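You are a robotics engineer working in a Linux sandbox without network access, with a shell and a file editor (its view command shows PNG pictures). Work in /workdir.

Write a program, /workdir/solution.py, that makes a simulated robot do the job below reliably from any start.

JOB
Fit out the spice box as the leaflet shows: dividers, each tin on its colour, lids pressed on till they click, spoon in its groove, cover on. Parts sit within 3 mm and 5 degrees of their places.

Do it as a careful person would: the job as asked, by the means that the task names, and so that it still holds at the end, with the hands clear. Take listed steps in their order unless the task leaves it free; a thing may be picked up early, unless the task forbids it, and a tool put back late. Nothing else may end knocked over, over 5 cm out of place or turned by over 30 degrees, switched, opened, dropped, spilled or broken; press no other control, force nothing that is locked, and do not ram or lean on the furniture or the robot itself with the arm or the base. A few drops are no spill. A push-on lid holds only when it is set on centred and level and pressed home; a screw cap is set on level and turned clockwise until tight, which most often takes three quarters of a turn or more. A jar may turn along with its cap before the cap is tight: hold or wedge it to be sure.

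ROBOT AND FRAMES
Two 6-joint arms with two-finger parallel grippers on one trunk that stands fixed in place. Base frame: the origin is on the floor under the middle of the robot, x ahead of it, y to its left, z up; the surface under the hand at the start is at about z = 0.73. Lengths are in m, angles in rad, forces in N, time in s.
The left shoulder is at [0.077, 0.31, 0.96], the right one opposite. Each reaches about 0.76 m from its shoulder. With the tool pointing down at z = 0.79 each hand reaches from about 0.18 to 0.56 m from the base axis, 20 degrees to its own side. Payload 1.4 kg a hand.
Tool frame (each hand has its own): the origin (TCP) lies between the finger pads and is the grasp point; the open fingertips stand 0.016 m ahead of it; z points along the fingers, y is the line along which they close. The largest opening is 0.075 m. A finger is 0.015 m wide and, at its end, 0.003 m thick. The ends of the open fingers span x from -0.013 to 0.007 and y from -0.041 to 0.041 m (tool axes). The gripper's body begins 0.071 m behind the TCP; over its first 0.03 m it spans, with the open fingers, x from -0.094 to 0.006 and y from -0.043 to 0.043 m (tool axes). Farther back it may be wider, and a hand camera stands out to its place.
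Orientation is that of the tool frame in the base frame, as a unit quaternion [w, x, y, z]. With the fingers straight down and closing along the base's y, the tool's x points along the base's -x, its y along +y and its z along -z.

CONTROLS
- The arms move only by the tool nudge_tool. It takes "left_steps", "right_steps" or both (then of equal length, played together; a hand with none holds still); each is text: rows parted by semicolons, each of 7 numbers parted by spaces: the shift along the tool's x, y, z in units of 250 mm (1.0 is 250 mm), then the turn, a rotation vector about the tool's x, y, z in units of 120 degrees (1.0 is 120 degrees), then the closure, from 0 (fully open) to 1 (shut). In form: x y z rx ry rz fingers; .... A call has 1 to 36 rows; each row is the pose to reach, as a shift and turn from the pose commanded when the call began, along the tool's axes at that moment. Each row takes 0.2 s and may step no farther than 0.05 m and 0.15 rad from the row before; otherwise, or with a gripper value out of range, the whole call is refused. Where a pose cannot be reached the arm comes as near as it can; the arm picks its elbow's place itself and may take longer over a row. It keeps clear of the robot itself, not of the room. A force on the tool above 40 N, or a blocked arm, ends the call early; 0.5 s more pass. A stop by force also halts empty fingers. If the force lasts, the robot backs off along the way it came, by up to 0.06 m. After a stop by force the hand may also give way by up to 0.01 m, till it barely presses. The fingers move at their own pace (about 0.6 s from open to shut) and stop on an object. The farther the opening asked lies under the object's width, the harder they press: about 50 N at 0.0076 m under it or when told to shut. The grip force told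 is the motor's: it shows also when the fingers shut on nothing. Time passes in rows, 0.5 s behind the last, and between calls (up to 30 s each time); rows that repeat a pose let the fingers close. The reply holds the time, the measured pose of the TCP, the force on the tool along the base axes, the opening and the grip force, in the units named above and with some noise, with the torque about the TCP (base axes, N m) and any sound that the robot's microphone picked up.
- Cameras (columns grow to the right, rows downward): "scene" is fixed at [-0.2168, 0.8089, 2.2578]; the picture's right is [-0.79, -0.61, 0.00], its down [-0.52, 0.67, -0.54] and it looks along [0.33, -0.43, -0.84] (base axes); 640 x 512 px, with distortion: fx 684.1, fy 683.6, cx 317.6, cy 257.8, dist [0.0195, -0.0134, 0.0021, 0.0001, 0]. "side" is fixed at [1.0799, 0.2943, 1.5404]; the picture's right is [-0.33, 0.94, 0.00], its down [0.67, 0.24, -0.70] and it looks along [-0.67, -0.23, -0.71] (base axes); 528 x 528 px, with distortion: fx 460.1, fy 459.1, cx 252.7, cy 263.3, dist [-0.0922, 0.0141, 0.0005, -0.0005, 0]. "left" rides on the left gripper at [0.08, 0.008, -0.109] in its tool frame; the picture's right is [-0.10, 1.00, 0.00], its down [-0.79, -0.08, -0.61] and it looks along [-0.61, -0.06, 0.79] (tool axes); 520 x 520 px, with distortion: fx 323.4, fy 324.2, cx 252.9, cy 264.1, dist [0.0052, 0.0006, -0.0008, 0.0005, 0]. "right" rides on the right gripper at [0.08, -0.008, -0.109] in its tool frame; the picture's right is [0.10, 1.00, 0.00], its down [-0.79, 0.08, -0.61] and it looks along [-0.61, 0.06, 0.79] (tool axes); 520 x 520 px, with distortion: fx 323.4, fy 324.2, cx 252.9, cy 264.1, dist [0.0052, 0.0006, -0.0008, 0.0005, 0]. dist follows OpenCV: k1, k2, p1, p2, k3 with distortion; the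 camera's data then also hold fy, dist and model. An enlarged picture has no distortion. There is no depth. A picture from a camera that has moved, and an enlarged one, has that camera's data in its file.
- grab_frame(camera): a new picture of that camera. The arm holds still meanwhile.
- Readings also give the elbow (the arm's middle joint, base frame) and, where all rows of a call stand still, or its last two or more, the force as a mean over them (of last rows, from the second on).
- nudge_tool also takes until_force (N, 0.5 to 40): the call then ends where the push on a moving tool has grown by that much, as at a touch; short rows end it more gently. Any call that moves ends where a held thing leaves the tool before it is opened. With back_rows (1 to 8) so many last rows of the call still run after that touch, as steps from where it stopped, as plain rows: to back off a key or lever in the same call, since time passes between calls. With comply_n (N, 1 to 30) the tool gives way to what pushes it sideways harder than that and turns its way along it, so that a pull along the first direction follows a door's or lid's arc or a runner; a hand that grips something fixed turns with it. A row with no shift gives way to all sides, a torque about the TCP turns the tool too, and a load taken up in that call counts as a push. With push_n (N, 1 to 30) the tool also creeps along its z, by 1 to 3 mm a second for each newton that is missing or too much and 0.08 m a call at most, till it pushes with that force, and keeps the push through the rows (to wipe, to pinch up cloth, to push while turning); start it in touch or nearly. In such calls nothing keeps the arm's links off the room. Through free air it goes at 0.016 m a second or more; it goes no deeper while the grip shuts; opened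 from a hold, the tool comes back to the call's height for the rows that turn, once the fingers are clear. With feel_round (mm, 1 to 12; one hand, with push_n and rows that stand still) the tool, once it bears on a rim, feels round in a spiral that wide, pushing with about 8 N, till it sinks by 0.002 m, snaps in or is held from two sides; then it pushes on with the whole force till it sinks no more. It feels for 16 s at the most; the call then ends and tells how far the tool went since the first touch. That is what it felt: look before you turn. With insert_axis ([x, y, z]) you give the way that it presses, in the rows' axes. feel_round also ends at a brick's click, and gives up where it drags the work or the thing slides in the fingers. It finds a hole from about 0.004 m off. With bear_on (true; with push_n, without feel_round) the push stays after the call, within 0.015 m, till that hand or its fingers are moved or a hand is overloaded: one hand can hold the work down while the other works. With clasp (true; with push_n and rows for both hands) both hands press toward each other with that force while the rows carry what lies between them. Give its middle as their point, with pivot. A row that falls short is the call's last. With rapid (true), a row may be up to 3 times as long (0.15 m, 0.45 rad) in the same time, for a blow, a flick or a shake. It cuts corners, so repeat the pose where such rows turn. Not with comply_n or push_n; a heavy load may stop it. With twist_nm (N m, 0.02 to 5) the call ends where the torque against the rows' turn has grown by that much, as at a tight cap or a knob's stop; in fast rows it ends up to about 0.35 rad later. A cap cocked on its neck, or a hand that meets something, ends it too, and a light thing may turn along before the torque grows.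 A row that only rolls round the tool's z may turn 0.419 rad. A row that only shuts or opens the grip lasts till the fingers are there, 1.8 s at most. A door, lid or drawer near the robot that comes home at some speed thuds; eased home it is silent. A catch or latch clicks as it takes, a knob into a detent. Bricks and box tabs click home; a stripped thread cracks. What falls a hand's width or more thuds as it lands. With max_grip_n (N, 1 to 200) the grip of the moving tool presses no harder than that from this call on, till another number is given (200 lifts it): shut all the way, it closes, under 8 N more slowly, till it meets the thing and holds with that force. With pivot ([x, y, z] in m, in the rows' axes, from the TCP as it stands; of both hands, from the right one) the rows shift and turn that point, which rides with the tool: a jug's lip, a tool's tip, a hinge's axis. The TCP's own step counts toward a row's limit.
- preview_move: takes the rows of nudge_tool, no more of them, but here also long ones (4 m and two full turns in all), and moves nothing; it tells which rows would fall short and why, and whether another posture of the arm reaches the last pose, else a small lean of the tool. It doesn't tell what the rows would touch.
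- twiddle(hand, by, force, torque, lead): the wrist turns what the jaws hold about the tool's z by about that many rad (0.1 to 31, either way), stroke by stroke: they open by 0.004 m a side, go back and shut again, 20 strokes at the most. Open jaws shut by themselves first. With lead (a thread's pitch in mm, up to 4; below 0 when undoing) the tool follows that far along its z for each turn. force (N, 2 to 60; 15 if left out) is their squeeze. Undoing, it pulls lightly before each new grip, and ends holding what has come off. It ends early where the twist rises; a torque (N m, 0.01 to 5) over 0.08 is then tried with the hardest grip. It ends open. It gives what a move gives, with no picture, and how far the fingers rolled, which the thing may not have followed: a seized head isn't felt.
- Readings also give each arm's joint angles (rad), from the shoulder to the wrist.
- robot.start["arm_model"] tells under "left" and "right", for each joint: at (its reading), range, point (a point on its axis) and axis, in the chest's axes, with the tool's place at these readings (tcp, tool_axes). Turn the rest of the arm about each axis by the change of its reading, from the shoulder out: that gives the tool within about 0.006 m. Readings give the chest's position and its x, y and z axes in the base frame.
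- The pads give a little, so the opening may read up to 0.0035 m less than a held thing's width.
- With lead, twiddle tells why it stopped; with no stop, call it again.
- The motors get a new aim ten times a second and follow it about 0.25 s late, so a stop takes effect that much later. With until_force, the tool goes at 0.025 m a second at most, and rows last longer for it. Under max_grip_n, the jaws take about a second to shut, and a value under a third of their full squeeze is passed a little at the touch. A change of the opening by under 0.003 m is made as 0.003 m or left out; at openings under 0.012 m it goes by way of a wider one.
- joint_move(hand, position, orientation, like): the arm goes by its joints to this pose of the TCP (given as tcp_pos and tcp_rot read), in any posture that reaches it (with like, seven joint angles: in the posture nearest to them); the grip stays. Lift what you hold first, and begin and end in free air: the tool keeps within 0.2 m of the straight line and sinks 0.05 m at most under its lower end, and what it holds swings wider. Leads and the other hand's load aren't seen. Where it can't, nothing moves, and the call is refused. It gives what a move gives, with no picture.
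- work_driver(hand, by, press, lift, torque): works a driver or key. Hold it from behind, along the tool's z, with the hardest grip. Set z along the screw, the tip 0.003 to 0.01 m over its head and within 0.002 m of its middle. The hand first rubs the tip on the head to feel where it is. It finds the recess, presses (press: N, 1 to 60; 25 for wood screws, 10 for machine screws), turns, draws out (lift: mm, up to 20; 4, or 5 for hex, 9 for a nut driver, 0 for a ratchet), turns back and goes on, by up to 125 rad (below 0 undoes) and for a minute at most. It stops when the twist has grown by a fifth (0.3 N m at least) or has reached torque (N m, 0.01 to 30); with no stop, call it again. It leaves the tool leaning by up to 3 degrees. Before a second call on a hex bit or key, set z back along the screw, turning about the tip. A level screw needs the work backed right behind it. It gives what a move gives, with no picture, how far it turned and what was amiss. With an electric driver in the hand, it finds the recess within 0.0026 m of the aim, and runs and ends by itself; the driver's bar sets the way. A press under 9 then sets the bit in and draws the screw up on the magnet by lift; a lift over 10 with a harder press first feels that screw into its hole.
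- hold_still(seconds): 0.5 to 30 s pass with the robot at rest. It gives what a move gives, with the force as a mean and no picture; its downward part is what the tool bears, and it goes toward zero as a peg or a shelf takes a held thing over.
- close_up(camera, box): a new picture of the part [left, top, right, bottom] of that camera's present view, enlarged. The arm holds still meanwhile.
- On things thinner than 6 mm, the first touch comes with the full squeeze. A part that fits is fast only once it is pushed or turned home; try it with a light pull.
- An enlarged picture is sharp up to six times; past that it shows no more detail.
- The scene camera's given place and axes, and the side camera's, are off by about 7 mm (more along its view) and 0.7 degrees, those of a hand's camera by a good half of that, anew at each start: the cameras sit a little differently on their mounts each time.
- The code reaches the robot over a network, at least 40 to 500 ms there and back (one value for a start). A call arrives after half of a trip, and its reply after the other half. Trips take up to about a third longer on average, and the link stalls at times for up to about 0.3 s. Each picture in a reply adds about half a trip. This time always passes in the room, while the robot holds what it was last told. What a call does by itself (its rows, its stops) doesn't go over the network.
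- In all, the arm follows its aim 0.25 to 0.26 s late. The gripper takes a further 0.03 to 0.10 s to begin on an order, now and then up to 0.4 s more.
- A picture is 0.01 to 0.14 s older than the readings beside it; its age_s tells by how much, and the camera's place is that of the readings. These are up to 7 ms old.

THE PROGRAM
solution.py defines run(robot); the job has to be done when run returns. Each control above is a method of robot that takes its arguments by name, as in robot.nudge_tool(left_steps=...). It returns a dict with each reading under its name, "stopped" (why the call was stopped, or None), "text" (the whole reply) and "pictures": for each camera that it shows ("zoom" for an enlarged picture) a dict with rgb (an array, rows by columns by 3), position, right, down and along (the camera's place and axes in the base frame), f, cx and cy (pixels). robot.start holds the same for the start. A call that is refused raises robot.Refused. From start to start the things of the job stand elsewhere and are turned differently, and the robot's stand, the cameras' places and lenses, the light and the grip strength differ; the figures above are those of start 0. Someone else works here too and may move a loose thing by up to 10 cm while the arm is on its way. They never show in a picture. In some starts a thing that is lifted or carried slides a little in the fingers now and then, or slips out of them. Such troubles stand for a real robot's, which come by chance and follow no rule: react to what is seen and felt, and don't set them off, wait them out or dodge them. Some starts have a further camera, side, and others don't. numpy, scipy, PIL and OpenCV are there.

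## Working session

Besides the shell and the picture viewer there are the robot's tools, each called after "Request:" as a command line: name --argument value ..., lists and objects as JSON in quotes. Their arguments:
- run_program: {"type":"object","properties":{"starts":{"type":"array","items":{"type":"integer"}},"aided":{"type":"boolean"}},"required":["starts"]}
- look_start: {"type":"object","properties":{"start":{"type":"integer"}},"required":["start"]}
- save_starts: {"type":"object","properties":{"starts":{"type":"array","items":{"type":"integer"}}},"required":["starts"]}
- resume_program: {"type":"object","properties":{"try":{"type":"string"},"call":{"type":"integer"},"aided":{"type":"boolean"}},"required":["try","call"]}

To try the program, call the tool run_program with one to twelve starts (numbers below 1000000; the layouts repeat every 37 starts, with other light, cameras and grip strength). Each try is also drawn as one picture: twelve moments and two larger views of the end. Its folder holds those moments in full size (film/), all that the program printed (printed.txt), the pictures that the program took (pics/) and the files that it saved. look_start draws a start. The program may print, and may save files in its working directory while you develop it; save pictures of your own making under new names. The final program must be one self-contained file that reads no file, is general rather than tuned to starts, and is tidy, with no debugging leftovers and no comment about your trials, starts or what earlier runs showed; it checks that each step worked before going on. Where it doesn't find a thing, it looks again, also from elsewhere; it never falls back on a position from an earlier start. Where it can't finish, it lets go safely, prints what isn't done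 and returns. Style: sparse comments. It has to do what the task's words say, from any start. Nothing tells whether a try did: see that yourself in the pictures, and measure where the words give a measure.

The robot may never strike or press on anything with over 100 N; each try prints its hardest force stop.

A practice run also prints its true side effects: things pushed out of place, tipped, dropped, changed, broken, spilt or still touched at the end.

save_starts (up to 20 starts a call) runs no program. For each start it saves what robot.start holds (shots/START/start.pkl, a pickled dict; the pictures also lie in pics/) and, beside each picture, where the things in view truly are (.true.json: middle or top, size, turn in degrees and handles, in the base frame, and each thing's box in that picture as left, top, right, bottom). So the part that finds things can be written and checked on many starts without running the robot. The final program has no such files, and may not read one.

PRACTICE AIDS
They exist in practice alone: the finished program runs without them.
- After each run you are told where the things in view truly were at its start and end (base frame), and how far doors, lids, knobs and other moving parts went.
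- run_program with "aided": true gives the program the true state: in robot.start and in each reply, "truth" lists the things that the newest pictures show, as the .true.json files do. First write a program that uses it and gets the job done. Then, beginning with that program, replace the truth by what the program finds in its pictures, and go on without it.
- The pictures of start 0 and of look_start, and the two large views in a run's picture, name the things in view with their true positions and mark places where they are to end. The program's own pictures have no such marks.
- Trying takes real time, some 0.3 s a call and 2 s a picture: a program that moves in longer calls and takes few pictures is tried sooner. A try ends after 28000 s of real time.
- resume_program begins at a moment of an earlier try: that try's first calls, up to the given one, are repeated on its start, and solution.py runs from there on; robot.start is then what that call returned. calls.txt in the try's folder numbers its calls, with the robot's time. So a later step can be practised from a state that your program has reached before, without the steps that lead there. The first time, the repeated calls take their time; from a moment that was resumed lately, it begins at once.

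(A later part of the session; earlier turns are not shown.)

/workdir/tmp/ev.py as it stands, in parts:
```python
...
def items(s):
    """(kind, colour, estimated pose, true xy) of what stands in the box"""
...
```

View /workdir/runs/079_start203/film.png

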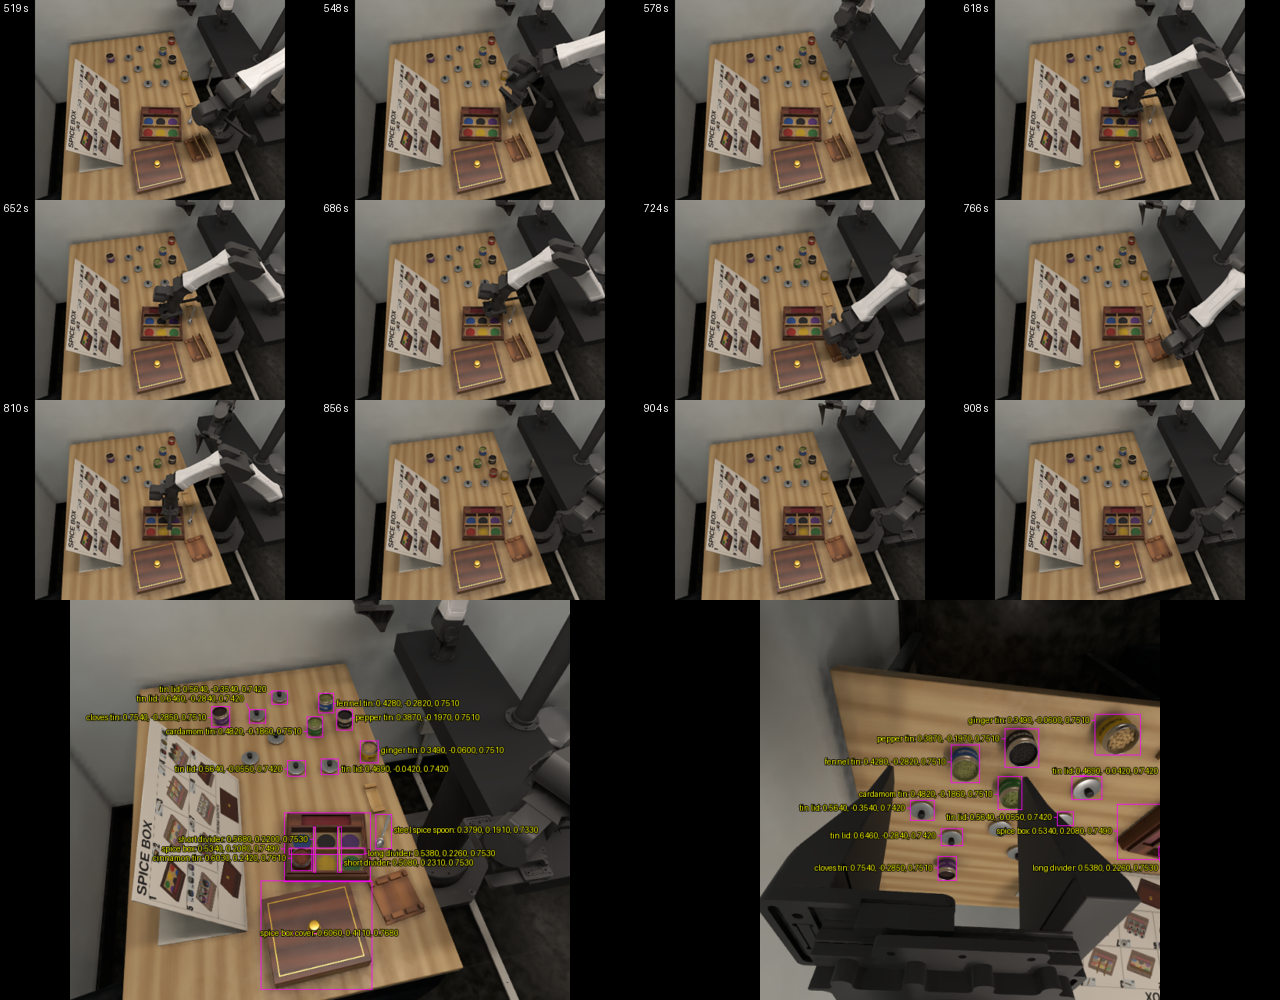

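Request:
run_program --starts '[211,212,213,214,215,216,217,218,219,220]' --aided false

```text
start 211: the program ran to its end; ended at 927 s after 588 calls; force stops 0; side effects: none; picture: runs/080_start211/film.png
truly, at the start (base frame, m): spice box middle [0.415, 0.149, 0.749], turned -76.0 degrees; long divider middle [0.295, 0.374, 0.749], turned -87.0 degrees; short divider middle [0.261, 0.372, 0.749], turned -87.0 degrees; short divider middle [0.227, 0.37, 0.749], turned -87.0 degrees; cardamom tin middle [0.43, -0.299, 0.751], turned -168.0 degrees; ginger tin middle [0.229, 0.263, 0.751], turned 83.0 degrees; cinnamon tin middle [0.217, -0.252, 0.751], turned -142.0 degrees; cloves tin middle [0.255, -0.028, 0.751], turned -101.0 degrees; pepper tin middle [0.262, -0.146, 0.751], turned -46.0 degrees; fennel tin middle [0.338, -0.335, 0.751], turned 73.0 degrees; steel spice spoon middle [0.255, 0.111, 0.735], turned 100.0 degrees; spice box cover middle [0.433, 0.422, 0.768], turned -86.0 degrees; tin lid middle [0.348, -0.019, 0.742], turned 19.0 degrees; tin lid middle [0.641, -0.181, 0.742], turned -98.0 degrees; tin lid middle [0.347, -0.151, 0.742], turned 170.0 degrees; tin lid middle [0.569, -0.207, 0.742], turned 82.0 degrees
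truly, at the end (base frame, m): spice box middle [0.414, 0.149, 0.749], turned -76.0 degrees; long divider middle [0.297, 0.374, 0.749], turned -87.0 degrees; short divider middle [0.262, 0.371, 0.749], turned -87.0 degrees; short divider middle [0.436, 0.136, 0.753], turned 104.0 degrees; cardamom tin middle [0.43, -0.299, 0.751], turned -168.0 degrees; ginger tin middle [0.229, 0.263, 0.751], turned 83.0 degrees; cinnamon tin middle [0.217, -0.252, 0.751], turned -142.0 degrees; cloves tin middle [0.255, -0.028, 0.751], turned -101.0 degrees; pepper tin middle [0.262, -0.146, 0.751], turned -46.0 degrees; fennel tin middle [0.338, -0.335, 0.751], turned 73.0 degrees; steel spice spoon middle [0.255, 0.111, 0.735], turned 100.0 degrees; spice box cover middle [0.433, 0.422, 0.768], turned -86.0 degrees; tin lid middle [0.348, -0.019, 0.742], turned 19.0 degrees; tin lid middle [0.641, -0.181, 0.742], turned -98.0 degrees; tin lid middle [0.347, -0.151, 0.742], turned 170.0 degrees; tin lid middle [0.569, -0.207, 0.742], turned 82.0 degrees
Stopped: the short divider could not be put in its place.
Not done: short divider, short divider, red tin, yellow tin, green tin, blue tin, black tin, purple tin, lid, lid, lid, lid, lid, lid, spoon, cover.

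start 212: the program ran to its end; ended at 1212 s after 703 calls; force stops 0; side effects: none; picture: runs/080_start212/film.png
truly, at the start (base frame, m): spice box middle [0.477, 0.14, 0.749], turned -90.0 degrees; long divider middle [0.372, 0.391, 0.749], turned -78.0 degrees; short divider middle [0.339, 0.384, 0.749], turned -78.0 degrees; short divider middle [0.306, 0.378, 0.749], turned -78.0 degrees; cardamom tin middle [0.485, -0.155, 0.751], turned 144.0 degrees; ginger tin middle [0.605, 0.064, 0.751], turned -177.0 degrees; cinnamon tin middle [0.505, -0.316, 0.751], turned 173.0 degrees; cloves tin middle [0.575, -0.334, 0.751], turned -11.0 degrees; pepper tin middle [0.424, -0.033, 0.751], turned 91.0 degrees; fennel tin middle [0.398, -0.235, 0.751], turned 58.0 degrees; steel spice spoon middle [0.291, 0.246, 0.733], turned 66.0 degrees; spice box cover middle [0.522, 0.409, 0.768], turned -88.0 degrees; tin lid middle [0.501, -0.075, 0.742], turned -79.0 degrees; tin lid middle [0.328, 0.026, 0.742], turned -113.0 degrees; tin lid middle [0.589, -0.05, 0.742], turned 128.0 degrees; tin lid middle [0.705, -0.105, 0.742], turned 125.0 degrees
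truly, at the end (base frame, m): spice box middle [0.477, 0.14, 0.749], turned -90.0 degrees; long divider middle [0.495, 0.14, 0.753], turned 90.0 degrees; short divider middle [0.495, 0.11, 0.753], turned -180.0 degrees; short divider middle [0.495, 0.17, 0.753], turned 180.0 degrees; cardamom tin middle [0.525, 0.2, 0.761], turned 161.0 degrees; ginger tin middle [0.526, 0.14, 0.761], turned -177.0 degrees; cinnamon tin middle [0.526, 0.079, 0.761], turned -159.0 degrees; cloves tin middle [0.465, 0.199, 0.761], turned 35.0 degrees; pepper tin middle [0.464, 0.139, 0.761], turned 147.0 degrees; fennel tin middle [0.465, 0.08, 0.761], turned 87.0 degrees; steel spice spoon middle [0.416, 0.139, 0.763], turned -90.0 degrees; spice box cover middle [0.476, 0.14, 0.798], turned -90.0 degrees; tin lid middle [0.526, 0.14, 0.787], turned -49.0 degrees; tin lid middle [0.465, 0.199, 0.787], turned -82.0 degrees; tin lid middle [0.464, 0.139, 0.787], turned 174.0 degrees; tin lid middle [0.526, 0.079, 0.787], turned -55.0 degrees
The spice box is fitted out and covered.

start 213: the program ran to its end; ended at 1307 s after 755 calls; force stops 0; side effects: none; picture: runs/080_start213/film.png
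truly, at the start (base frame, m): spice box middle [0.358, 0.148, 0.749], turned -87.0 degrees; long divider middle [0.276, 0.411, 0.749], turned -103.0 degrees; short divider middle [0.243, 0.418, 0.749], turned -103.0 degrees; short divider middle [0.21, 0.426, 0.749], turned -103.0 degrees; cardamom tin middle [0.332, -0.132, 0.751], turned -85.0 degrees; ginger tin middle [0.207, 0.035, 0.751], turned 82.0 degrees; cinnamon tin middle [0.202, -0.282, 0.751], turned 170.0 degrees; cloves tin middle [0.214, -0.053, 0.751], turned -76.0 degrees; pepper tin middle [0.331, -0.045, 0.751], turned 165.0 degrees; fennel tin middle [0.291, -0.255, 0.751], turned -85.0 degrees; steel spice spoon middle [0.526, 0.165, 0.733], turned 91.0 degrees; spice box cover middle [0.422, 0.387, 0.768], turned -87.0 degrees; tin lid middle [0.512, -0.253, 0.742], turned 45.0 degrees; tin lid middle [0.407, -0.15, 0.742], turned -100.0 degrees; tin lid middle [0.24, -0.183, 0.742], turned -165.0 degrees; tin lid middle [0.65, -0.106, 0.742], turned -62.0 degrees
truly, at the end (base frame, m): spice box middle [0.358, 0.148, 0.749], turned -87.0 degrees; long divider middle [0.377, 0.149, 0.753], turned 94.0 degrees; short divider middle [0.378, 0.119, 0.753], turned -177.0 degrees; short divider middle [0.375, 0.179, 0.753], turned -177.0 degrees; cardamom tin middle [0.404, 0.211, 0.761], turned -38.0 degrees; ginger tin middle [0.406, 0.151, 0.761], turned 130.0 degrees; cinnamon tin middle [0.411, 0.093, 0.761], turned 81.0 degrees; cloves tin middle [0.342, 0.208, 0.761], turned -72.0 degrees; pepper tin middle [0.347, 0.148, 0.761], turned -149.0 degrees; fennel tin middle [0.349, 0.088, 0.761], turned -93.0 degrees; steel spice spoon middle [0.298, 0.144, 0.763], turned -87.0 degrees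; spice box cover middle [0.357, 0.149, 0.798], turned -87.0 degrees; tin lid middle [0.347, 0.148, 0.787], turned 108.0 degrees; tin lid middle [0.411, 0.093, 0.787], turned -84.0 degrees; tin lid middle [0.349, 0.088, 0.787], turned 62.0 degrees; tin lid middle [0.342, 0.208, 0.787], turned 3.0 degrees
The spice box is fitted out and covered.

start 214: the program ran to its end; ended at 1247 s after 714 calls; force stops 0; side effects: none; picture: runs/080_start214/film.png
truly, at the start (base frame, m): spice box middle [0.448, 0.15, 0.749], turned -94.0 degrees; long divider middle [0.319, 0.403, 0.749], turned -94.0 degrees; short divider middle [0.285, 0.405, 0.749], turned -94.0 degrees; short divider middle [0.251, 0.407, 0.749], turned -94.0 degrees; cardamom tin middle [0.456, -0.127, 0.751], turned 35.0 degrees; ginger tin middle [0.257, -0.038, 0.751], turned -76.0 degrees; cinnamon tin middle [0.331, -0.306, 0.751], turned -175.0 degrees; cloves tin middle [0.333, -0.141, 0.751], turned -51.0 degrees; pepper tin middle [0.299, -0.224, 0.751], turned -32.0 degrees; fennel tin middle [0.255, 0.032, 0.751], turned 96.0 degrees; steel spice spoon middle [0.272, 0.241, 0.733], turned -28.0 degrees; spice box cover middle [0.477, 0.432, 0.768], turned -92.0 degrees; tin lid middle [0.363, -0.054, 0.742], turned 91.0 degrees; tin lid middle [0.246, -0.146, 0.742], turned -5.0 degrees; tin lid middle [0.431, -0.252, 0.742], turned -96.0 degrees; tin lid middle [0.471, -0.042, 0.742], turned 79.0 degrees
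truly, at the end (base frame, m): spice box middle [0.448, 0.15, 0.749], turned -94.0 degrees; long divider middle [0.467, 0.149, 0.753], turned 86.0 degrees; short divider middle [0.464, 0.119, 0.753], turned 175.0 degrees; short divider middle [0.468, 0.179, 0.753], turned 176.0 degrees; cardamom tin middle [0.501, 0.206, 0.761], turned 28.0 degrees; ginger tin middle [0.496, 0.147, 0.761], turned -19.0 degrees; cinnamon tin middle [0.492, 0.087, 0.761], turned -134.0 degrees; cloves tin middle [0.44, 0.212, 0.761], turned -39.0 degrees; pepper tin middle [0.436, 0.152, 0.761], turned 42.0 degrees; fennel tin middle [0.432, 0.091, 0.761], turned 103.0 degrees; steel spice spoon middle [0.389, 0.156, 0.763], turned -94.0 degrees; spice box cover middle [0.447, 0.151, 0.798], turned -94.0 degrees; tin lid middle [0.44, 0.212, 0.787], turned 147.0 degrees; tin lid middle [0.436, 0.152, 0.787], turned -25.0 degrees; tin lid middle [0.501, 0.206, 0.787], turned 104.0 degrees; tin lid middle [0.496, 0.147, 0.787], turned -14.0 degrees
The spice box is fitted out and covered.

start 215: the program ran to its end; ended at 1373 s after 727 calls; force stops 0; side effects: none; picture: runs/080_start215/film.png
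truly, at the start (base frame, m): spice box middle [0.477, 0.14, 0.749], turned -90.0 degrees; long divider middle [0.391, 0.381, 0.749], turned -81.0 degrees; short divider middle [0.357, 0.375, 0.749], turned -81.0 degrees; short divider middle [0.324, 0.37, 0.749], turned -81.0 degrees; cardamom tin middle [0.441, -0.122, 0.751], turned -88.0 degrees; ginger tin middle [0.268, 0.001, 0.751], turned 52.0 degrees; cinnamon tin middle [0.373, -0.219, 0.751], turned 156.0 degrees; cloves tin middle [0.59, -0.311, 0.751], turned -89.0 degrees; pepper tin middle [0.443, -0.299, 0.751], turned -164.0 degrees; fennel tin middle [0.396, -0.017, 0.751], turned -178.0 degrees; steel spice spoon middle [0.31, 0.229, 0.733], turned 148.0 degrees; spice box cover middle [0.53, 0.386, 0.768], turned -91.0 degrees; tin lid middle [0.325, -0.097, 0.742], turned 40.0 degrees; tin lid middle [0.689, -0.185, 0.742], turned 13.0 degrees; tin lid middle [0.489, -0.189, 0.742], turned -88.0 degrees; tin lid middle [0.569, -0.202, 0.742], turned 30.0 degrees
truly, at the end (base frame, m): spice box middle [0.477, 0.14, 0.749], turned -90.0 degrees; long divider middle [0.495, 0.14, 0.753], turned -90.0 degrees; short divider middle [0.495, 0.11, 0.753], turned 180.0 degrees; short divider middle [0.495, 0.17, 0.753], turned -180.0 degrees; cardamom tin middle [0.525, 0.201, 0.761], turned -87.0 degrees; ginger tin middle [0.524, 0.139, 0.761], turned 113.0 degrees; cinnamon tin middle [0.524, 0.08, 0.761], turned -177.0 degrees; cloves tin middle [0.465, 0.2, 0.761], turned -45.0 degrees; steel spice spoon middle [0.417, 0.141, 0.763], turned -90.0 degrees; spice box cover middle [0.476, 0.141, 0.798], turned 90.0 degrees; tin lid middle [0.465, 0.2, 0.787], turned 84.0 degrees; tin lid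 middle [0.524, 0.139, 0.787], turned -169.0 degrees; tin lid middle [0.464, 0.081, 0.787], turned -58.0 degrees; tin lid middle [0.465, 0.14, 0.787], turned 119.0 degrees; tin lid middle [0.525, 0.201, 0.787], turned -160.0 degrees; tin lid middle [0.524, 0.08, 0.787], turned 149.0 degrees
The spice box is fitted out and covered.

start 216: the program ran to its end; ended at 1185 s after 677 calls; force stops 0; side effects: none; picture: runs/080_start216/film.png
truly, at the start (base frame, m): spice box middle [0.419, 0.202, 0.749], turned -177.0 degrees; long divider middle [0.274, 0.39, 0.749], turned -80.0 degrees; short divider middle [0.24, 0.385, 0.749], turned -80.0 degrees; short divider middle [0.207, 0.379, 0.749], turned -80.0 degrees; cardamom tin middle [0.424, -0.318, 0.751], turned 91.0 degrees; ginger tin middle [0.295, 0.041, 0.751], turned 112.0 degrees; cinnamon tin middle [0.367, -0.251, 0.751], turned -98.0 degrees; cloves tin middle [0.624, -0.221, 0.751], turned 178.0 degrees; pepper tin middle [0.274, -0.041, 0.751], turned -50.0 degrees; fennel tin middle [0.211, -0.144, 0.751], turned 164.0 degrees; steel spice spoon middle [0.266, 0.167, 0.733], turned -85.0 degrees; spice box cover middle [0.425, 0.443, 0.768], turned 84.0 degrees; tin lid middle [0.52, -0.221, 0.742], turned -69.0 degrees; tin lid middle [0.403, -0.016, 0.742], turned -132.0 degrees; tin lid middle [0.29, -0.136, 0.742], turned -120.0 degrees; tin lid middle [0.484, 0.018, 0.742], turned -101.0 degrees
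truly, at the end (base frame, m): spice box middle [0.419, 0.202, 0.749], turned -177.0 degrees; long divider middle [0.42, 0.184, 0.753], turned -177.0 degrees; short divider middle [0.39, 0.183, 0.753], turned 93.0 degrees; short divider middle [0.45, 0.185, 0.753], turned -87.0 degrees; cardamom tin middle [0.482, 0.156, 0.761], turned 140.0 degrees; ginger tin middle [0.421, 0.154, 0.761], turned 101.0 degrees; cinnamon tin middle [0.361, 0.15, 0.761], turned -66.0 degrees; cloves tin middle [0.479, 0.216, 0.761], turned -43.0 degrees; pepper tin middle [0.418, 0.215, 0.761], turned -50.0 degrees; fennel tin middle [0.358, 0.212, 0.761], turned 123.0 degrees; steel spice spoon middle [0.417, 0.263, 0.763], turned -178.0 degrees; spice box cover middle [0.42, 0.203, 0.798], turned 3.0 degrees; tin lid middle [0.358, 0.212, 0.787], turned -20.0 degrees; tin lid middle [0.418, 0.215, 0.787], turned -161.0 degrees; tin lid middle [0.479, 0.216, 0.787], turned -83.0 degrees; tin lid middle [0.482, 0.156, 0.787], turned -35.0 degrees
The spice box is fitted out and covered.

start 217: the program ran to its end; ended at 1321 s after 794 calls; force stops 0; side effects: none; picture: runs/080_start217/film.png
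truly, at the start (base frame, m): spice box middle [0.508, 0.171, 0.749], turned 4.0 degrees; long divider middle [0.37, 0.404, 0.749], turned -92.0 degrees; short divider middle [0.336, 0.405, 0.749], turned -92.0 degrees; short divider middle [0.302, 0.405, 0.749], turned -92.0 degrees; cardamom tin middle [0.388, -0.111, 0.751], turned 45.0 degrees; ginger tin middle [0.416, -0.006, 0.751], turned -42.0 degrees; cinnamon tin middle [0.295, -0.051, 0.751], turned 93.0 degrees; cloves tin middle [0.422, -0.304, 0.751], turned -139.0 degrees; pepper tin middle [0.518, -0.048, 0.751], turned -84.0 degrees; fennel tin middle [0.329, 0.043, 0.751], turned -77.0 degrees; steel spice spoon middle [0.338, 0.247, 0.744], turned -138.0 degrees; spice box cover middle [0.534, 0.446, 0.768], turned 94.0 degrees; tin lid middle [0.529, -0.293, 0.742], turned -28.0 degrees; tin lid middle [0.725, -0.214, 0.742], turned 64.0 degrees; tin lid middle [0.338, -0.226, 0.742], turned -45.0 degrees; tin lid middle [0.595, -0.041, 0.742], turned -100.0 degrees
truly, at the end (base frame, m): spice box middle [0.508, 0.171, 0.749], turned 4.0 degrees; long divider middle [0.507, 0.189, 0.753], turned -175.0 degrees; short divider middle [0.536, 0.191, 0.753], turned -86.0 degrees; short divider middle [0.477, 0.187, 0.753], turned 95.0 degrees; cardamom tin middle [0.444, 0.215, 0.761], turned 48.0 degrees; ginger tin middle [0.503, 0.22, 0.761], turned 53.0 degrees; cinnamon tin middle [0.564, 0.223, 0.761], turned 111.0 degrees; cloves tin middle [0.449, 0.155, 0.761], turned -90.0 degrees; pepper tin middle [0.509, 0.159, 0.761], turned -83.0 degrees; fennel tin middle [0.569, 0.165, 0.761], turned -77.0 degrees; spice box cover middle [0.508, 0.17, 0.798], turned 4.0 degrees; tin lid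 middle [0.449, 0.155, 0.787], turned 36.0 degrees; tin lid middle [0.509, 0.159, 0.787], turned 40.0 degrees; tin lid middle [0.503, 0.22, 0.787], turned -73.0 degrees; tin lid middle [0.569, 0.165, 0.787], turned -53.0 degrees; tin lid middle [0.564, 0.223, 0.787], turned 148.0 degrees
The spice box is fitted out and covered.

start 218: the program ran to its end; ended at 1237 s after 782 calls; force stops 0; side effects: none; picture: runs/080_start218/film.png
truly, at the start (base frame, m): spice box middle [0.409, 0.168, 0.749], turned 89.0 degrees; long divider middle [0.326, 0.378, 0.749], turned -91.0 degrees; short divider middle [0.292, 0.379, 0.749], turned -91.0 degrees; short divider middle [0.258, 0.379, 0.749], turned -91.0 degrees; cardamom tin middle [0.36, -0.098, 0.751], turned -146.0 degrees; ginger tin middle [0.317, -0.011, 0.751], turned 0.0 degrees; cinnamon tin middle [0.29, -0.212, 0.751], turned -168.0 degrees; cloves tin middle [0.254, -0.1, 0.751], turned 131.0 degrees; pepper tin middle [0.301, -0.31, 0.751], turned -100.0 degrees; fennel tin middle [0.422, -0.013, 0.751], turned 180.0 degrees; steel spice spoon middle [0.242, 0.203, 0.733], turned -76.0 degrees; spice box cover middle [0.481, 0.415, 0.768], turned 88.0 degrees; tin lid middle [0.378, -0.252, 0.742], turned 105.0 degrees; tin lid middle [0.514, -0.124, 0.742], turned -31.0 degrees; tin lid middle [0.483, -0.328, 0.742], turned -8.0 degrees; tin lid middle [0.502, 0.017, 0.742], turned -102.0 degrees
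truly, at the end (base frame, m): spice box middle [0.409, 0.168, 0.749], turned 89.0 degrees; long divider middle [0.391, 0.168, 0.753], turned 89.0 degrees; short divider middle [0.391, 0.198, 0.753], turned 179.0 degrees; short divider middle [0.39, 0.138, 0.753], turned 179.0 degrees; cardamom tin middle [0.36, 0.108, 0.761], turned -129.0 degrees; ginger tin middle [0.361, 0.168, 0.761], turned 26.0 degrees; cinnamon tin middle [0.361, 0.228, 0.761], turned -122.0 degrees; cloves tin middle [0.421, 0.108, 0.761], turned 162.0 degrees; pepper tin middle [0.422, 0.168, 0.761], turned -26.0 degrees; fennel tin middle [0.422, 0.227, 0.761], turned -93.0 degrees; steel spice spoon middle [0.471, 0.167, 0.763], turned 89.0 degrees; spice box cover middle [0.41, 0.167, 0.798], turned 89.0 degrees; tin lid middle [0.36, 0.108, 0.787], turned 29.0 degrees; tin lid middle [0.422, 0.227, 0.787], turned 28.0 degrees; tin lid middle [0.361, 0.228, 0.787], turned 29.0 degrees; tin lid middle [0.422, 0.168, 0.787], turned 168.0 degrees
The spice box is fitted out and covered.

start 219: the program ran to its end; ended at 1333 s after 736 calls; force stops 0; side effects: none; picture: runs/080_start219/film.png
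truly, at the start (base frame, m): spice box middle [0.477, 0.09, 0.749], turned -90.0 degrees; long divider middle [0.398, 0.344, 0.749], turned -77.0 degrees; short divider middle [0.365, 0.336, 0.749], turned -77.0 degrees; short divider middle [0.332, 0.328, 0.749], turned -77.0 degrees; cardamom tin middle [0.441, -0.392, 0.751], turned -137.0 degrees; ginger tin middle [0.402, -0.114, 0.751], turned 28.0 degrees; cinnamon tin middle [0.331, -0.364, 0.751], turned -6.0 degrees; cloves tin middle [0.553, -0.41, 0.751], turned 116.0 degrees; pepper tin middle [0.32, -0.064, 0.751], turned 142.0 degrees; fennel tin middle [0.488, -0.117, 0.751], turned -33.0 degrees; steel spice spoon middle [0.317, 0.02, 0.737], turned 8.0 degrees; spice box cover middle [0.53, 0.368, 0.768], turned -89.0 degrees; tin lid middle [0.402, -0.205, 0.742], turned 75.0 degrees; tin lid middle [0.469, -0.302, 0.742], turned -142.0 degrees; tin lid middle [0.599, -0.246, 0.742], turned -5.0 degrees; tin lid middle [0.618, 0.028, 0.742], turned 0.0 degrees
truly, at the end (base frame, m): spice box middle [0.477, 0.09, 0.749], turned -90.0 degrees; long divider middle [0.495, 0.09, 0.753], turned -90.0 degrees; short divider middle [0.495, 0.06, 0.753], turned 0.0 degrees; short divider middle [0.495, 0.119, 0.753], turned 0.0 degrees; cardamom tin middle [0.525, 0.149, 0.761], turned -91.0 degrees; ginger tin middle [0.524, 0.089, 0.761], turned 35.0 degrees; cinnamon tin middle [0.524, 0.03, 0.761], turned 84.0 degrees; pepper tin middle [0.464, 0.09, 0.761], turned 171.0 degrees; fennel tin middle [0.465, 0.031, 0.761], turned -21.0 degrees; spice box cover middle [0.476, 0.091, 0.798], turned -90.0 degrees; tin lid middle [0.465, 0.031, 0.787], turned 104.0 degrees; tin lid middle [0.464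, 0.09, 0.787], turned -99.0 degrees; tin lid middle [0.464, 0.149, 0.787], turned 84.0 degrees; tin lid middle [0.524, 0.089, 0.787], turned 30.0 degrees; tin lid middle [0.525, 0.149, 0.787], turned -111.0 degrees; tin lid middle [0.524, 0.03, 0.787], turned -142.0 degrees
The spice box is fitted out and covered.

start 220: the program ran to its end; ended at 1362 s after 732 calls; force stops 0; side effects: none; picture: runs/080_start220/film.png
truly, at the start (base frame, m): spice box middle [0.468, 0.082, 0.749], turned -80.0 degrees; long divider middle [0.34, 0.372, 0.749], turned -83.0 degrees; short divider middle [0.306, 0.368, 0.749], turned -83.0 degrees; short divider middle [0.272, 0.364, 0.749], turned -83.0 degrees; cardamom tin middle [0.449, -0.169, 0.751], turned 148.0 degrees; ginger tin middle [0.312, 0.225, 0.751], turned -116.0 degrees; cinnamon tin middle [0.292, -0.036, 0.751], turned -111.0 degrees; cloves tin middle [0.35, -0.295, 0.751], turned 107.0 degrees; pepper tin middle [0.358, -0.167, 0.751], turned 17.0 degrees; fennel tin middle [0.369, -0.075, 0.751], turned -82.0 degrees; steel spice spoon middle [0.266, 0.088, 0.738], turned -151.0 degrees; spice box cover middle [0.477, 0.383, 0.768], turned -90.0 degrees; tin lid middle [0.447, -0.083, 0.742], turned 96.0 degrees; tin lid middle [0.469, -0.251, 0.742], turned -169.0 degrees; tin lid middle [0.227, -0.346, 0.742], turned 53.0 degrees; tin lid middle [0.657, -0.235, 0.742], turned 121.0 degrees
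truly, at the end (base frame, m): spice box middle [0.468, 0.082, 0.749], turned -80.0 degrees; long divider middle [0.486, 0.086, 0.753], turned 100.0 degrees; short divider middle [0.491, 0.056, 0.753], turned -170.0 degrees; short divider middle [0.481, 0.115, 0.753], turned -170.0 degrees; cardamom tin middle [0.504, 0.151, 0.761], turned -81.0 degrees; ginger tin middle [0.516, 0.091, 0.761], turned -108.0 degrees; cinnamon tin middle [0.525, 0.033, 0.761], turned -86.0 degrees; cloves tin middle [0.444, 0.14, 0.761], turned 162.0 degrees; pepper tin middle [0.456, 0.082, 0.761], turned 26.0 degrees; fennel tin middle [0.466, 0.022, 0.761], turned -72.0 degrees; steel spice spoon middle [0.408, 0.071, 0.763], turned -80.0 degrees; spice box cover middle [0.466, 0.083, 0.798], turned 100.0 degrees; tin lid middle [0.504, 0.151, 0.787], turned 121.0 degrees; tin lid middle [0.444, 0.14, 0.787], turned -114.0 degrees; tin lid middle [0.466, 0.022, 0.787], turned -28.0 degrees; tin lid middle [0.516, 0.091, 0.787], turned 71.0 degrees
The spice box is fitted out and covered.
```

```bash
cd /workdir && cat > tmp/v080.py <<'EOF'
import numpy as np
N=None
D={
212:((477,140,-90),[(525,200),(526,140),(526,79),(465,199),(464,139),(465,80)],(416,139,-90),(476,140)),
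213:((358,148,-87),[(404,211),(406,151),(411,93),(342,208),(347,148),(349,88)],(298,144,-87),(357,149)),
214:((448,150,-94),[(501,206),(496,147),(492,87),(440,212),(436,152),(432,91)],(389,156,-94),(447,151)),
215:((477,140,-90),[(525,201),(524,139),(524,80),(465,200),(465,140),(464,81)],(417,141,-90),(476,141)),
216:((419,202,-177),[(482,156),(421,154),(361,150),(479,216),(418,215),(358,212)],(417,263,-178),(420,203)),
217:((508,171,4),[(444,215),(503,220),(564,223),(449,155),(509,159),(569,165)],N,(508,170)),
218:((409,168,89),[(360,108),(361,168),(361,228),(421,108),(422,168),(422,227)],(471,167,89),(410,167)),
219:((477,90,-90),[(525,149),(524,89),(524,30),(464,149),(464,90),(465,31)],N,(476,91)),
220:((468,82,-80),[(504,151),(516,91),(525,33),(444,140),(456,82),(466,22)],(408,71,-80),(466,83)),
}
S=[(-60,30),(0,30),(60,30),(-60,-30),(0,-30),(60,-30)]
for k,(b,t,s,c) in D.items():
    a=np.radians(b[2]);R=np.array([[np.cos(a),-np.sin(a)],[np.sin(a),np.cos(a)]])
    P=lambda p:np.array(b[:2])+R@(np.array(p)+[0,18.25])
    print(k,[round(float(np.linalg.norm(P(p)-q)),1) for p,q in zip(S,t)],'spoon',s and (round(float(np.linalg.norm(P((0,-79))-s[:2])),1),s[2]-b[2]),'cover',round(float(np.hypot(c[0]-b[0],c[1]-b[1])),1))
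EOF
./py tmp/v080.py; ls runs/080_start211/pics/*.png | xargs -n1 basename | head -60 | tr '\n' ' '; grep -n "RACK_PATTERN" -B1 -A8 src/find.py; grep -n "def rack_shape" -A22 src/shapes.py; grep -n "def divider_shape" -A22 src/shapes.py; cat src/fit.py
```

```text
212 [0.2, 0.8, 1.2, 1.0, 1.6, 0.2] spoon (1.0, 0) cover 1.0
213 [1.1, 0.5, 2.9, 1.3, 1.0, 0.7] spoon (1.1, 0) cover 1.4
214 [0.8, 0.4, 0.2, 1.4, 1.2, 0.1] spoon (2.4, 0) cover 1.4
215 [1.0, 1.6, 1.2, 0.2, 0.2, 1.6] spoon (1.2, 0) cover 1.4
216 [1.1, 0.6, 0.9, 1.1, 1.3, 1.5] spoon (1.2, -1) cover 1.4
217 [0.8, 1.9, 0.6, 0.1, 0.3, 1.6] spoon None cover 1.0
218 [0.9, 0.9, 1.2, 1.3, 1.3, 0.8] spoon (1.3, 0) cover 1.4
219 [1.0, 1.6, 1.2, 1.6, 1.2, 1.0] spoon None cover 1.4
220 [1.9, 0.8, 1.9, 2.2, 2.1, 1.4] spoon (0.5, 0) cover 2.2
000_left.png 000_right.png 000_scene.png 000_side.png 001_left.png 002_right.png 006_left.png 008_left.png 010_left.png 013_left.png 015_left.png 018_left.png 020_left.png 023_left.png 025_left.png 029_right.png 031_right.png 034_right.png 036_right.png 038_right.png 041_right.png 043_right.png 046_right.png 048_right.png 054_left.png 057_left.png 064_left.png 065_zoom.png 068_left.png 069_zoom.png 072_left.png 073_zoom.png 075_left.png 076_zoom.png 079_left.png 080_zoom.png 082_left.png 083_zoom.png 087_left.png 088_zoom.png 091_left.png 093_left.png 098_left.png 099_zoom.png 102_left.png 103_zoom.png 105_left.png 106_zoom.png 109_left.png 110_zoom.png 112_left.png 113_zoom.png 115_left.png 116_zoom.png 119_left.png 120_zoom.png 123_left.png 124_zoom.png 127_left.png 128_zoom.png 91-               ("table", 0.008, disc(0.04, 0.008, 0.033), 0.2)]
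92:RACK_PATTERN = [("brown", 0.008, bars(0.048, [-0.017]), 0.25), ("brown", 0.008, bars(0.048, [0.017]), 0.25),
93-                ("table", 0.028, bars(0.048, (-0.034, 0, 0.034)), 0.2), ("table", 0.008, border(0.072, 0.068, 0.016), 0.3)]
94-COVER_PATTERN = [("brown", 0.051, border(0.094, 0.082, 0.024), 0.4), ("brass", 0.064, disc(0.006, 0.004), 0.3),
95-                 ("table", 0.051, border(0.108, 0.098, 0.024), 0.3)]
96-SPOON_PATTERN = [("steel", 0.008, patch(-0.048, 0.02, 0, 0, 0.004), 0.3), ("steel", 0.008, disc(0.007, 0.004) + [0.038, 0], 0.3),
97-                 ("table", 0.008, patch(-0.048, 0.016, 0.014, 0.014, 0.008), 0.2),
98-                 ("table", 0.008, patch(-0.048, 0.016, -0.014, -0.014, 0.008), 0.2)]
99-LEAFLET_PATTERN = [("paper", 0.012, patch(0.007, 0.007, -0.2, 0.2, 0.016), 0.3),
100-                   ("paper", 0.05, np.array([[0.029, y] for y in (-0.195, -0.17, -0.03, 0.025, 0.17, 0.195)]), 0.3),
151:def rack_shape():
152-    s = Shape()
153-    s.outline(oblong(-0.054, 0.054, -0.0475, 0.0475), 0.006, rim=contrast("brown", "table"))
154-    for x0, x1 in ((-0.0475, -0.0365), (0.0365, 0.0475)):
155-        for y0, y1 in ((-0.0475, -0.0375), (-0.0305, -0.0035), (0.0035, 0.0305), (0.0375, 0.0475)):
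156-            s.outline(oblong(x0, x1, y0, y1), 0.016, crease=-LIGHTER, rim=ANY)
157-            s.block((x0 + 0.001, y0 + 0.001, 0), (x1 - 0.001, y1 - 0.001, 0.015))
158-    s.block((-0.053, -0.0465, 0), (0.053, 0.0465, 0.005))
159-    return s
160-
161-
162-def spoon_shape():
163-    """The spoon, from the middle of its length, with its bowl toward +x."""
164-    s = Shape()
165-    handle = [[0.023, 0.00237, 0.0034], [-0.0538, 0.00424, 0.0025], [-0.0538, -0.00424, 0.0025], [0.023, -0.00237, 0.0034]]
166-    for a, b, step in zip(handle, handle[1:], (0.002, 0.0006, 0.002)):
167-        s.line(a, b, crease=WARMER, step=step)
168-    a = np.linspace(-2.8, 2.8, 36)
169-    s.add(np.column_stack([0.0383 + 0.0152 * np.cos(a), 0.01055 * np.sin(a), 0.0062 + 0 * a]),
170-          unit(np.column_stack([-0.0152 * np.sin(a), 0.01055 * np.cos(a), 0 * a])), UP, UP, SKIP, WARMER)
171-    s.block((-0.054, -0.004, 0), (0.023, 0.004, 0.002))
172-    s.block((0.025, -0.009, 0), (0.052, 0.009, 0.003))
173-    return s
134:def divider_shape(half, notches=()):
135-    """A divider, from the middle of its lower edge; without notches on top it has one below."""
136-    s, foot = Shape(), oblong(-half, half, -0.0024, 0.0024)
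137-    ends = [-half, *(x + dx for x in notches for dx in (-0.003, 0.003)), half]
138-    for x0, x1 in zip(ends[::2], ends[1::2]):
139-        top = np.insert(oblong(x0 + 0.0002, x1 - 0.0002, -0.0024, 0.0024), 2, 0.0258, 1)
140-        for a, b, step in zip(top, np.roll(top, -1, 0), (0.0015, 0.0004) * 2):
141-            s.line(a, b, UP, unit(np.cross(b - a, UP)), ANY, -LIGHTER, step)
142-    s.outline(foot, 0.0002, rim=ANY, face="foot", step=0.003)
143-    s.corners(foot, 0.001, 0.025, ANY)
144-    low = 0.014 if notches else 0.001
145-    for x, side in itertools.product(ends[1:-1] or (-0.003, 0.003), (1, -1)):
146-        s.line((x, side * 0.0024, low), (x, side * 0.0024, low + 0.011), (0, side, 0), (0, side, 0), crease=ANY, step=0.0015)
147-    s.block((-half + 0.0005, -0.0021, 0.0005), (half - 0.0005, 0.0021, 0.0255))
148-    return s
149-
150-
151-def rack_shape():
152-    s = Shape()
153-    s.outline(oblong(-0.054, 0.054, -0.0475, 0.0475), 0.006, rim=contrast("brown", "table"))
154-    for x0, x1 in ((-0.0475, -0.0365), (0.0365, 0.0475)):
155-        for y0, y1 in ((-0.0475, -0.0375), (-0.0305, -0.0035), (0.0035, 0.0305), (0.0375, 0.0475)):
156-            s.outline(oblong(x0, x1, y0, y1), 0.016, crease=-LIGHTER, rim=ANY)
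from core import *  #dev

ANY, SKIP = np.zeros(3), np.full(3, np.nan)
LIGHTER = unit([1, 1, 1])
WARMER = unit([0.55, 0.2, -0.75])


class Shape:
    """A thing's edges and solids in its own frame.

    An edge has a face on its left and one on its right, and an expected change of log colour:
    `rim` from the thing to what lies behind it, `crease` from the left face to the right one.
    """

    def __init__(self):
        self.rows = np.zeros((0, 7, 3))
        self.walls, self.blocks, self.drums = [], [], []
        self.trust = 1.0

    def add(self, *columns):
        self.rows = np.concatenate([self.rows, np.stack(np.broadcast_arrays(*columns, self.trust), 1)])

    def line(self, a, b, left=UP, right=UP, rim=SKIP, crease=SKIP, step=0.004):
        a, b = np.asarray(a, float), np.asarray(b, float)
        n = max(2, round(np.linalg.norm(b - a) / step))
        self.add(a + np.outer((np.arange(n) + 0.5) / n, b - a), unit(b - a), left, right, rim, crease)

    def outline(self, corners, z, rim=SKIP, crease=SKIP, face="top", step=0.004):
        """A level polygon, anticlockwise: a solid's top or foot, a hole's mouth, or paint."""
        for a, b in zip(corners, np.roll(corners, -1, 0)):
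            a, b = np.r_[a, z], np.r_[b, z]
            self.line(a, b, *self.faces(face, unit(np.cross(b - a, UP))), rim, crease, step)

    def corners(self, corners, z0, z1, rim):
        """The upright edges of a prism, where they stand against what lies behind it."""
        sides = unit(np.cross(np.insert(np.roll(corners, -1, 0) - corners, 2, 0, 1), UP))
        for at, before, after in zip(corners, np.roll(sides, 1, 0), sides):
            self.line(np.r_[at, z0], np.r_[at, z1], before, after, rim, step=0.002)

    def ring(self, r, z, rim=SKIP, crease=SKIP, face="top", at=(0, 0), n=48):
        a = np.linspace(0, 2 * np.pi, n, endpoint=False)
        out = np.column_stack([np.cos(a), np.sin(a), 0 * a])
        self.add(np.r_[at, z] + r * out, np.cross(UP, out), *self.faces(face, out), rim, crease)

    @staticmethod
    def faces(face, out):
        slope = 0.8 * out + 0.6 * UP
        return {"top": (UP, out), "foot": (out, -UP), "mouth": (-out, UP), "paint": (UP, UP), "band": (out, out),
                "hollow": (-UP, -out), "above slope": (UP, slope), "below slope": (slope, out)}[face]

    def block(self, low, high):
        self.blocks.append((low, high))

    def edges(self, eye):
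        """Points, tangents, expected contrasts and weights of the edges that face the eye."""
        P, D, left, right, rim, crease, trust = self.rows.transpose(1, 0, 2)
        look = unit(eye - P)
        a, b = np.sum(left * look, 1, keepdims=True), np.sum(right * look, 1, keepdims=True)
        want = np.where((a > 0) & (b > 0), crease, np.where(a > 0, rim, -rim))
        ok = (np.maximum(a, b)[:, 0] > 0.12) & ~np.isnan(want[:, 0])
        parts = [(P[ok], D[ok], want[ok], trust[ok, 0])]
        for r, z0, z1, rim in self.walls:
            far = np.hypot(*eye[:2])
            for side in (1, -1) if far > 1.5 * r else ():
                a = np.arctan2(eye[1], eye[0]) + side * np.arccos(r / far)
                P = np.array([[r * np.cos(a), r * np.sin(a), z] for z in np.arange(z0, z1, 0.0015)])
                parts.append((P, np.tile(side * UP, (len(P), 1)), np.tile(rim, (len(P), 1)), np.ones(len(P))))
        return [np.concatenate(c) for c in zip(*parts)]

    def hides(self, eye, P, grow=0.0):
        """Which of the points P lie behind one of the solids."""
        d = P - eye
        d = np.where(np.abs(d) < 1e-9, 1e-9, d)
        end = 1 - 0.0003 / np.linalg.norm(d, axis=1)
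        hidden = np.zeros(len(P), bool)
        for low, high in self.blocks:
            t0, t1 = (np.subtract(low, grow) - eye) / d, (np.add(high, grow) - eye) / d
            hidden |= np.maximum(np.minimum(t0, t1).max(1), 0) < np.minimum(np.maximum(t0, t1).min(1), end)
        for r, z0, z1 in self.drums:
            a, b = np.sum(d[:, :2] ** 2, 1), d[:, :2] @ eye[:2]
            root = np.sqrt(np.maximum(b * b - a * (eye[:2] @ eye[:2] - (r + grow) ** 2), 0))
            t0, t1 = (z0 - grow - eye[2]) / d[:, 2], (z1 + grow - eye[2]) / d[:, 2]
            enter = np.maximum((-b - root) / a, np.minimum(t0, t1))
            hidden |= np.maximum(enter, 0) < np.minimum(np.minimum((-b + root) / a, np.maximum(t0, t1)), end)
        return hidden

    def distance(self, P):
        """How far each of the points P lies outside the solids."""
        gaps = [np.maximum(low - P, P - high) for low, high in self.blocks]
        gaps += [np.column_stack([np.hypot(P[:, 0], P[:, 1]) - r, np.maximum(z0 - P[:, 2], P[:, 2] - z1)])
                 for r, z0, z1 in self.drums]
        return np.min([np.linalg.norm(np.maximum(g, 0), axis=1) + np.minimum(g.max(1), 0) for g in gaps], 0)


class Group:
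    """Shapes that keep their poses to each other."""

    def __init__(self, parts):
        self.parts = parts

    def edges(self, eye):
        found = []
        for shape, T in self.parts:
            P, D, want, trust = shape.edges(apply(inv(T), eye))
            found.append((apply(T, P), D @ T[:3, :3].T, want, trust))
        return [np.concatenate(c) for c in zip(*found)]

    def hides(self, eye, P, grow=0.0):
        return np.any([shape.hides(apply(inv(T), eye), apply(inv(T), P), grow) for shape, T in self.parts], 0)


class Trace:
    """A shape's visible edges in one view, with the picture's contrast across each of them."""

    def __init__(self, view, shape, T, others, reach):
        self.view = view
        eye = apply(inv(T), view.T[:3, 3])
        P, D, want, trust = shape.edges(eye)
        W = apply(T, P)
        ok = (apply(inv(view.T), W)[:, 2] > 0.02) & view.clear(view.project(W)) & ~shape.hides(eye, P, -0.0001)
        for other, pose in others:
            ok[ok] = ~other.hides(apply(inv(pose), view.T[:3, 3]), apply(inv(pose), W[ok]), 0.001)
        along = view.project(apply(T, P + 1e-4 * D)) - view.project(W)
        scale = view.f[0] / np.linalg.norm(P - eye, axis=1)
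        ok &= np.linalg.norm(along, axis=1) > 2e-5 * scale
        self.P, self.trust, self.scale, want, along = P[ok], trust[ok], scale[ok], want[ok], unit(along[ok])
        self.uv, self.normal = view.project(W[ok]), np.column_stack([-along[:, 1], along[:, 0]])
        if not ok.any():
            return
        self.span = int(np.clip(reach * np.median(self.scale), 3, 70))
        self.steps = np.arange(-self.span, self.span + 1.0)
        at = self.uv[:, None] + self.normal[:, None] * np.arange(-self.span - 2, self.span + 3)[:, None]
        strip = sum(view.sample(at + k * along[:, None]) for k in (-1.5, -0.5, 0.5, 1.5)) / 4
        self.slope = strip[:, 2:] - strip[:, :-2]
        logs = np.log(strip + 12)
        change = logs[:, 3:-1] - logs[:, 1:-3]
        score = np.where(want.any(1)[:, None], np.einsum("nsc,nc->ns", change, want), np.linalg.norm(change, axis=2))
        self.score = np.maximum(score, 0) * view.clear(at[:, 2:-2])

    def jacobian(self, T):
        """How each edge moves across itself, in pixels, with a twist of the thing."""
        C = inv(self.view.T) @ T
        X, n = apply(C, self.P), self.normal * self.view.f
        g = np.column_stack([n, -np.sum(n * X[:, :2], 1) / X[:, 2]]) / X[:, 2:] @ C[:3, :3]
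        return np.hstack([g, np.cross(self.P, g)])

    def match(self, faint):
        s, i = self.score, np.arange(len(self.P))
        peak = (s >= np.roll(s, 1, 1)) & (s >= np.roll(s, -1, 1)) & (s > faint)
        best = np.argmax(peak * s ** 0.5 * np.exp(-1.5 * (self.steps / self.span) ** 2), 1)
        self.found = peak[i, best] & (np.abs(self.steps[best]) < self.span)
        line = np.einsum("nsc,nc->ns", self.slope, unit(self.slope[i, best + 1]))
        a, b, c = line[i, best], line[i, best + 1], line[i, best + 2]
        fine = np.clip(0.5 * (c - a) / np.maximum(2 * b - a - c, 1e-3), -0.8, 0.8)
        self.seen = self.uv + self.normal * (self.steps[best] + fine)[:, None]
        self.weight = self.found * self.trust * np.minimum(s[i, best] / (3 * faint), 1)

    def miss(self, T):
        return np.sum((self.seen - self.view.project(apply(T, self.P))) * self.normal, 1)


class Fit:
    """The pose T that lays a shape's edges on those in the views, near a guess.

    The guess's spread `sigma` and the range to `search` are twists of the frame `about`, given in the shape's.
    """

    def __init__(self, views, shape, guess, sigma, others=(), search=None, reach=(0.003, 0.0015, 0.001), faint=0.05,
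                 about=np.eye(4)):
        R = about[:3, :3]
        self.basis = np.block([[R, np.cross(about[:3, 3], R.T).T], [0 * R, R]])
        self.T, self.support, self.count, self.sought, self.info = guess, 0.0, 0, 0, np.zeros((6, 6))
        self.look = lambda r: [t for t in (Trace(v, shape, self.T, others, r) for v in views) if len(t.P)]
        if search is not None:
            self.search(np.asarray(search, float))
        prior = np.linalg.inv(self.basis * np.square(sigma) @ self.basis.T)
        for r in reach:
            self.traces = self.look(r)
            if not self.traces:
                self.support = self.count = 0
                return
            for t in self.traces:
                t.match(faint)
            weight = np.concatenate([t.weight for t in self.traces])
            span = np.concatenate([np.full(len(t.P), t.span) for t in self.traces])
            J = np.vstack([t.jacobian(self.T) for t in self.traces])
            for soft in (0.4, 0.3, 0.2, 0.15, 0.15):
                miss = np.concatenate([t.miss(self.T) for t in self.traces])
                w = weight / (1 + (miss / (soft * span)) ** 2) ** 2
                self.info = (J.T * w) @ J
                pull = (J.T * w) @ miss - prior @ untwist(inv(guess) @ self.T)
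                self.T = self.T @ twist(np.linalg.solve(self.info + prior, pull))
        self.good = (weight > 0) & (np.abs(miss) < np.maximum(0.3 * span, 0.9))
        self.support, self.count, self.sought = self.good.mean(), int(self.good.sum()), len(self.good)
        self.spread = np.sqrt(np.diag(np.linalg.inv(self.info + prior)))

    def search(self, half):
        """Move to the best pose on a grid of this half width in each of the six freedoms."""
        traces = self.look(0.001)
        if not traces:
            return
        lever = np.r_[1, 1, 1, np.full(3, max(np.linalg.norm(t.P, axis=1).max() for t in traces))]
        used = np.count_nonzero(half)
        cell = max((np.prod(2 * (half * lever)[half > 0]) / 6000) ** (1 / used), 0.0005)
        axes = [np.linspace(-h, h, 1 + 2 * int(np.ceil(h * k / cell))) for h, k in zip(half, lever)]
        grid = np.stack(np.meshgrid(*axes), -1).reshape(-1, 6).astype(np.float32)
        total = np.zeros(len(grid))
        for t in self.look(np.linalg.norm(half * lever) + 0.001):
            score = (t.score / (t.score + 0.2)).astype(np.float32)
            wide = int(cell * np.median(t.scale) / 2)
            score = cv2.dilate(score, np.ones((1, 2 * wide + 1), np.uint8))
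            score = np.pad(score, ((0, 0), (1, 1)))
            J = (t.jacobian(self.T) @ self.basis).astype(np.float32)
            for i in range(len(J)):
                total += score[i, np.clip(grid @ J[i] + t.span + 1.5, 0, 2 * t.span + 2).astype(int)]
        best = np.argmax(total * (1 - 0.03 * np.sum((grid / np.maximum(half, 1e-9)) ** 2, 1)))
        self.T = self.T @ twist(self.basis @ grid[best])xargs: basename: terminated by signal 13
```

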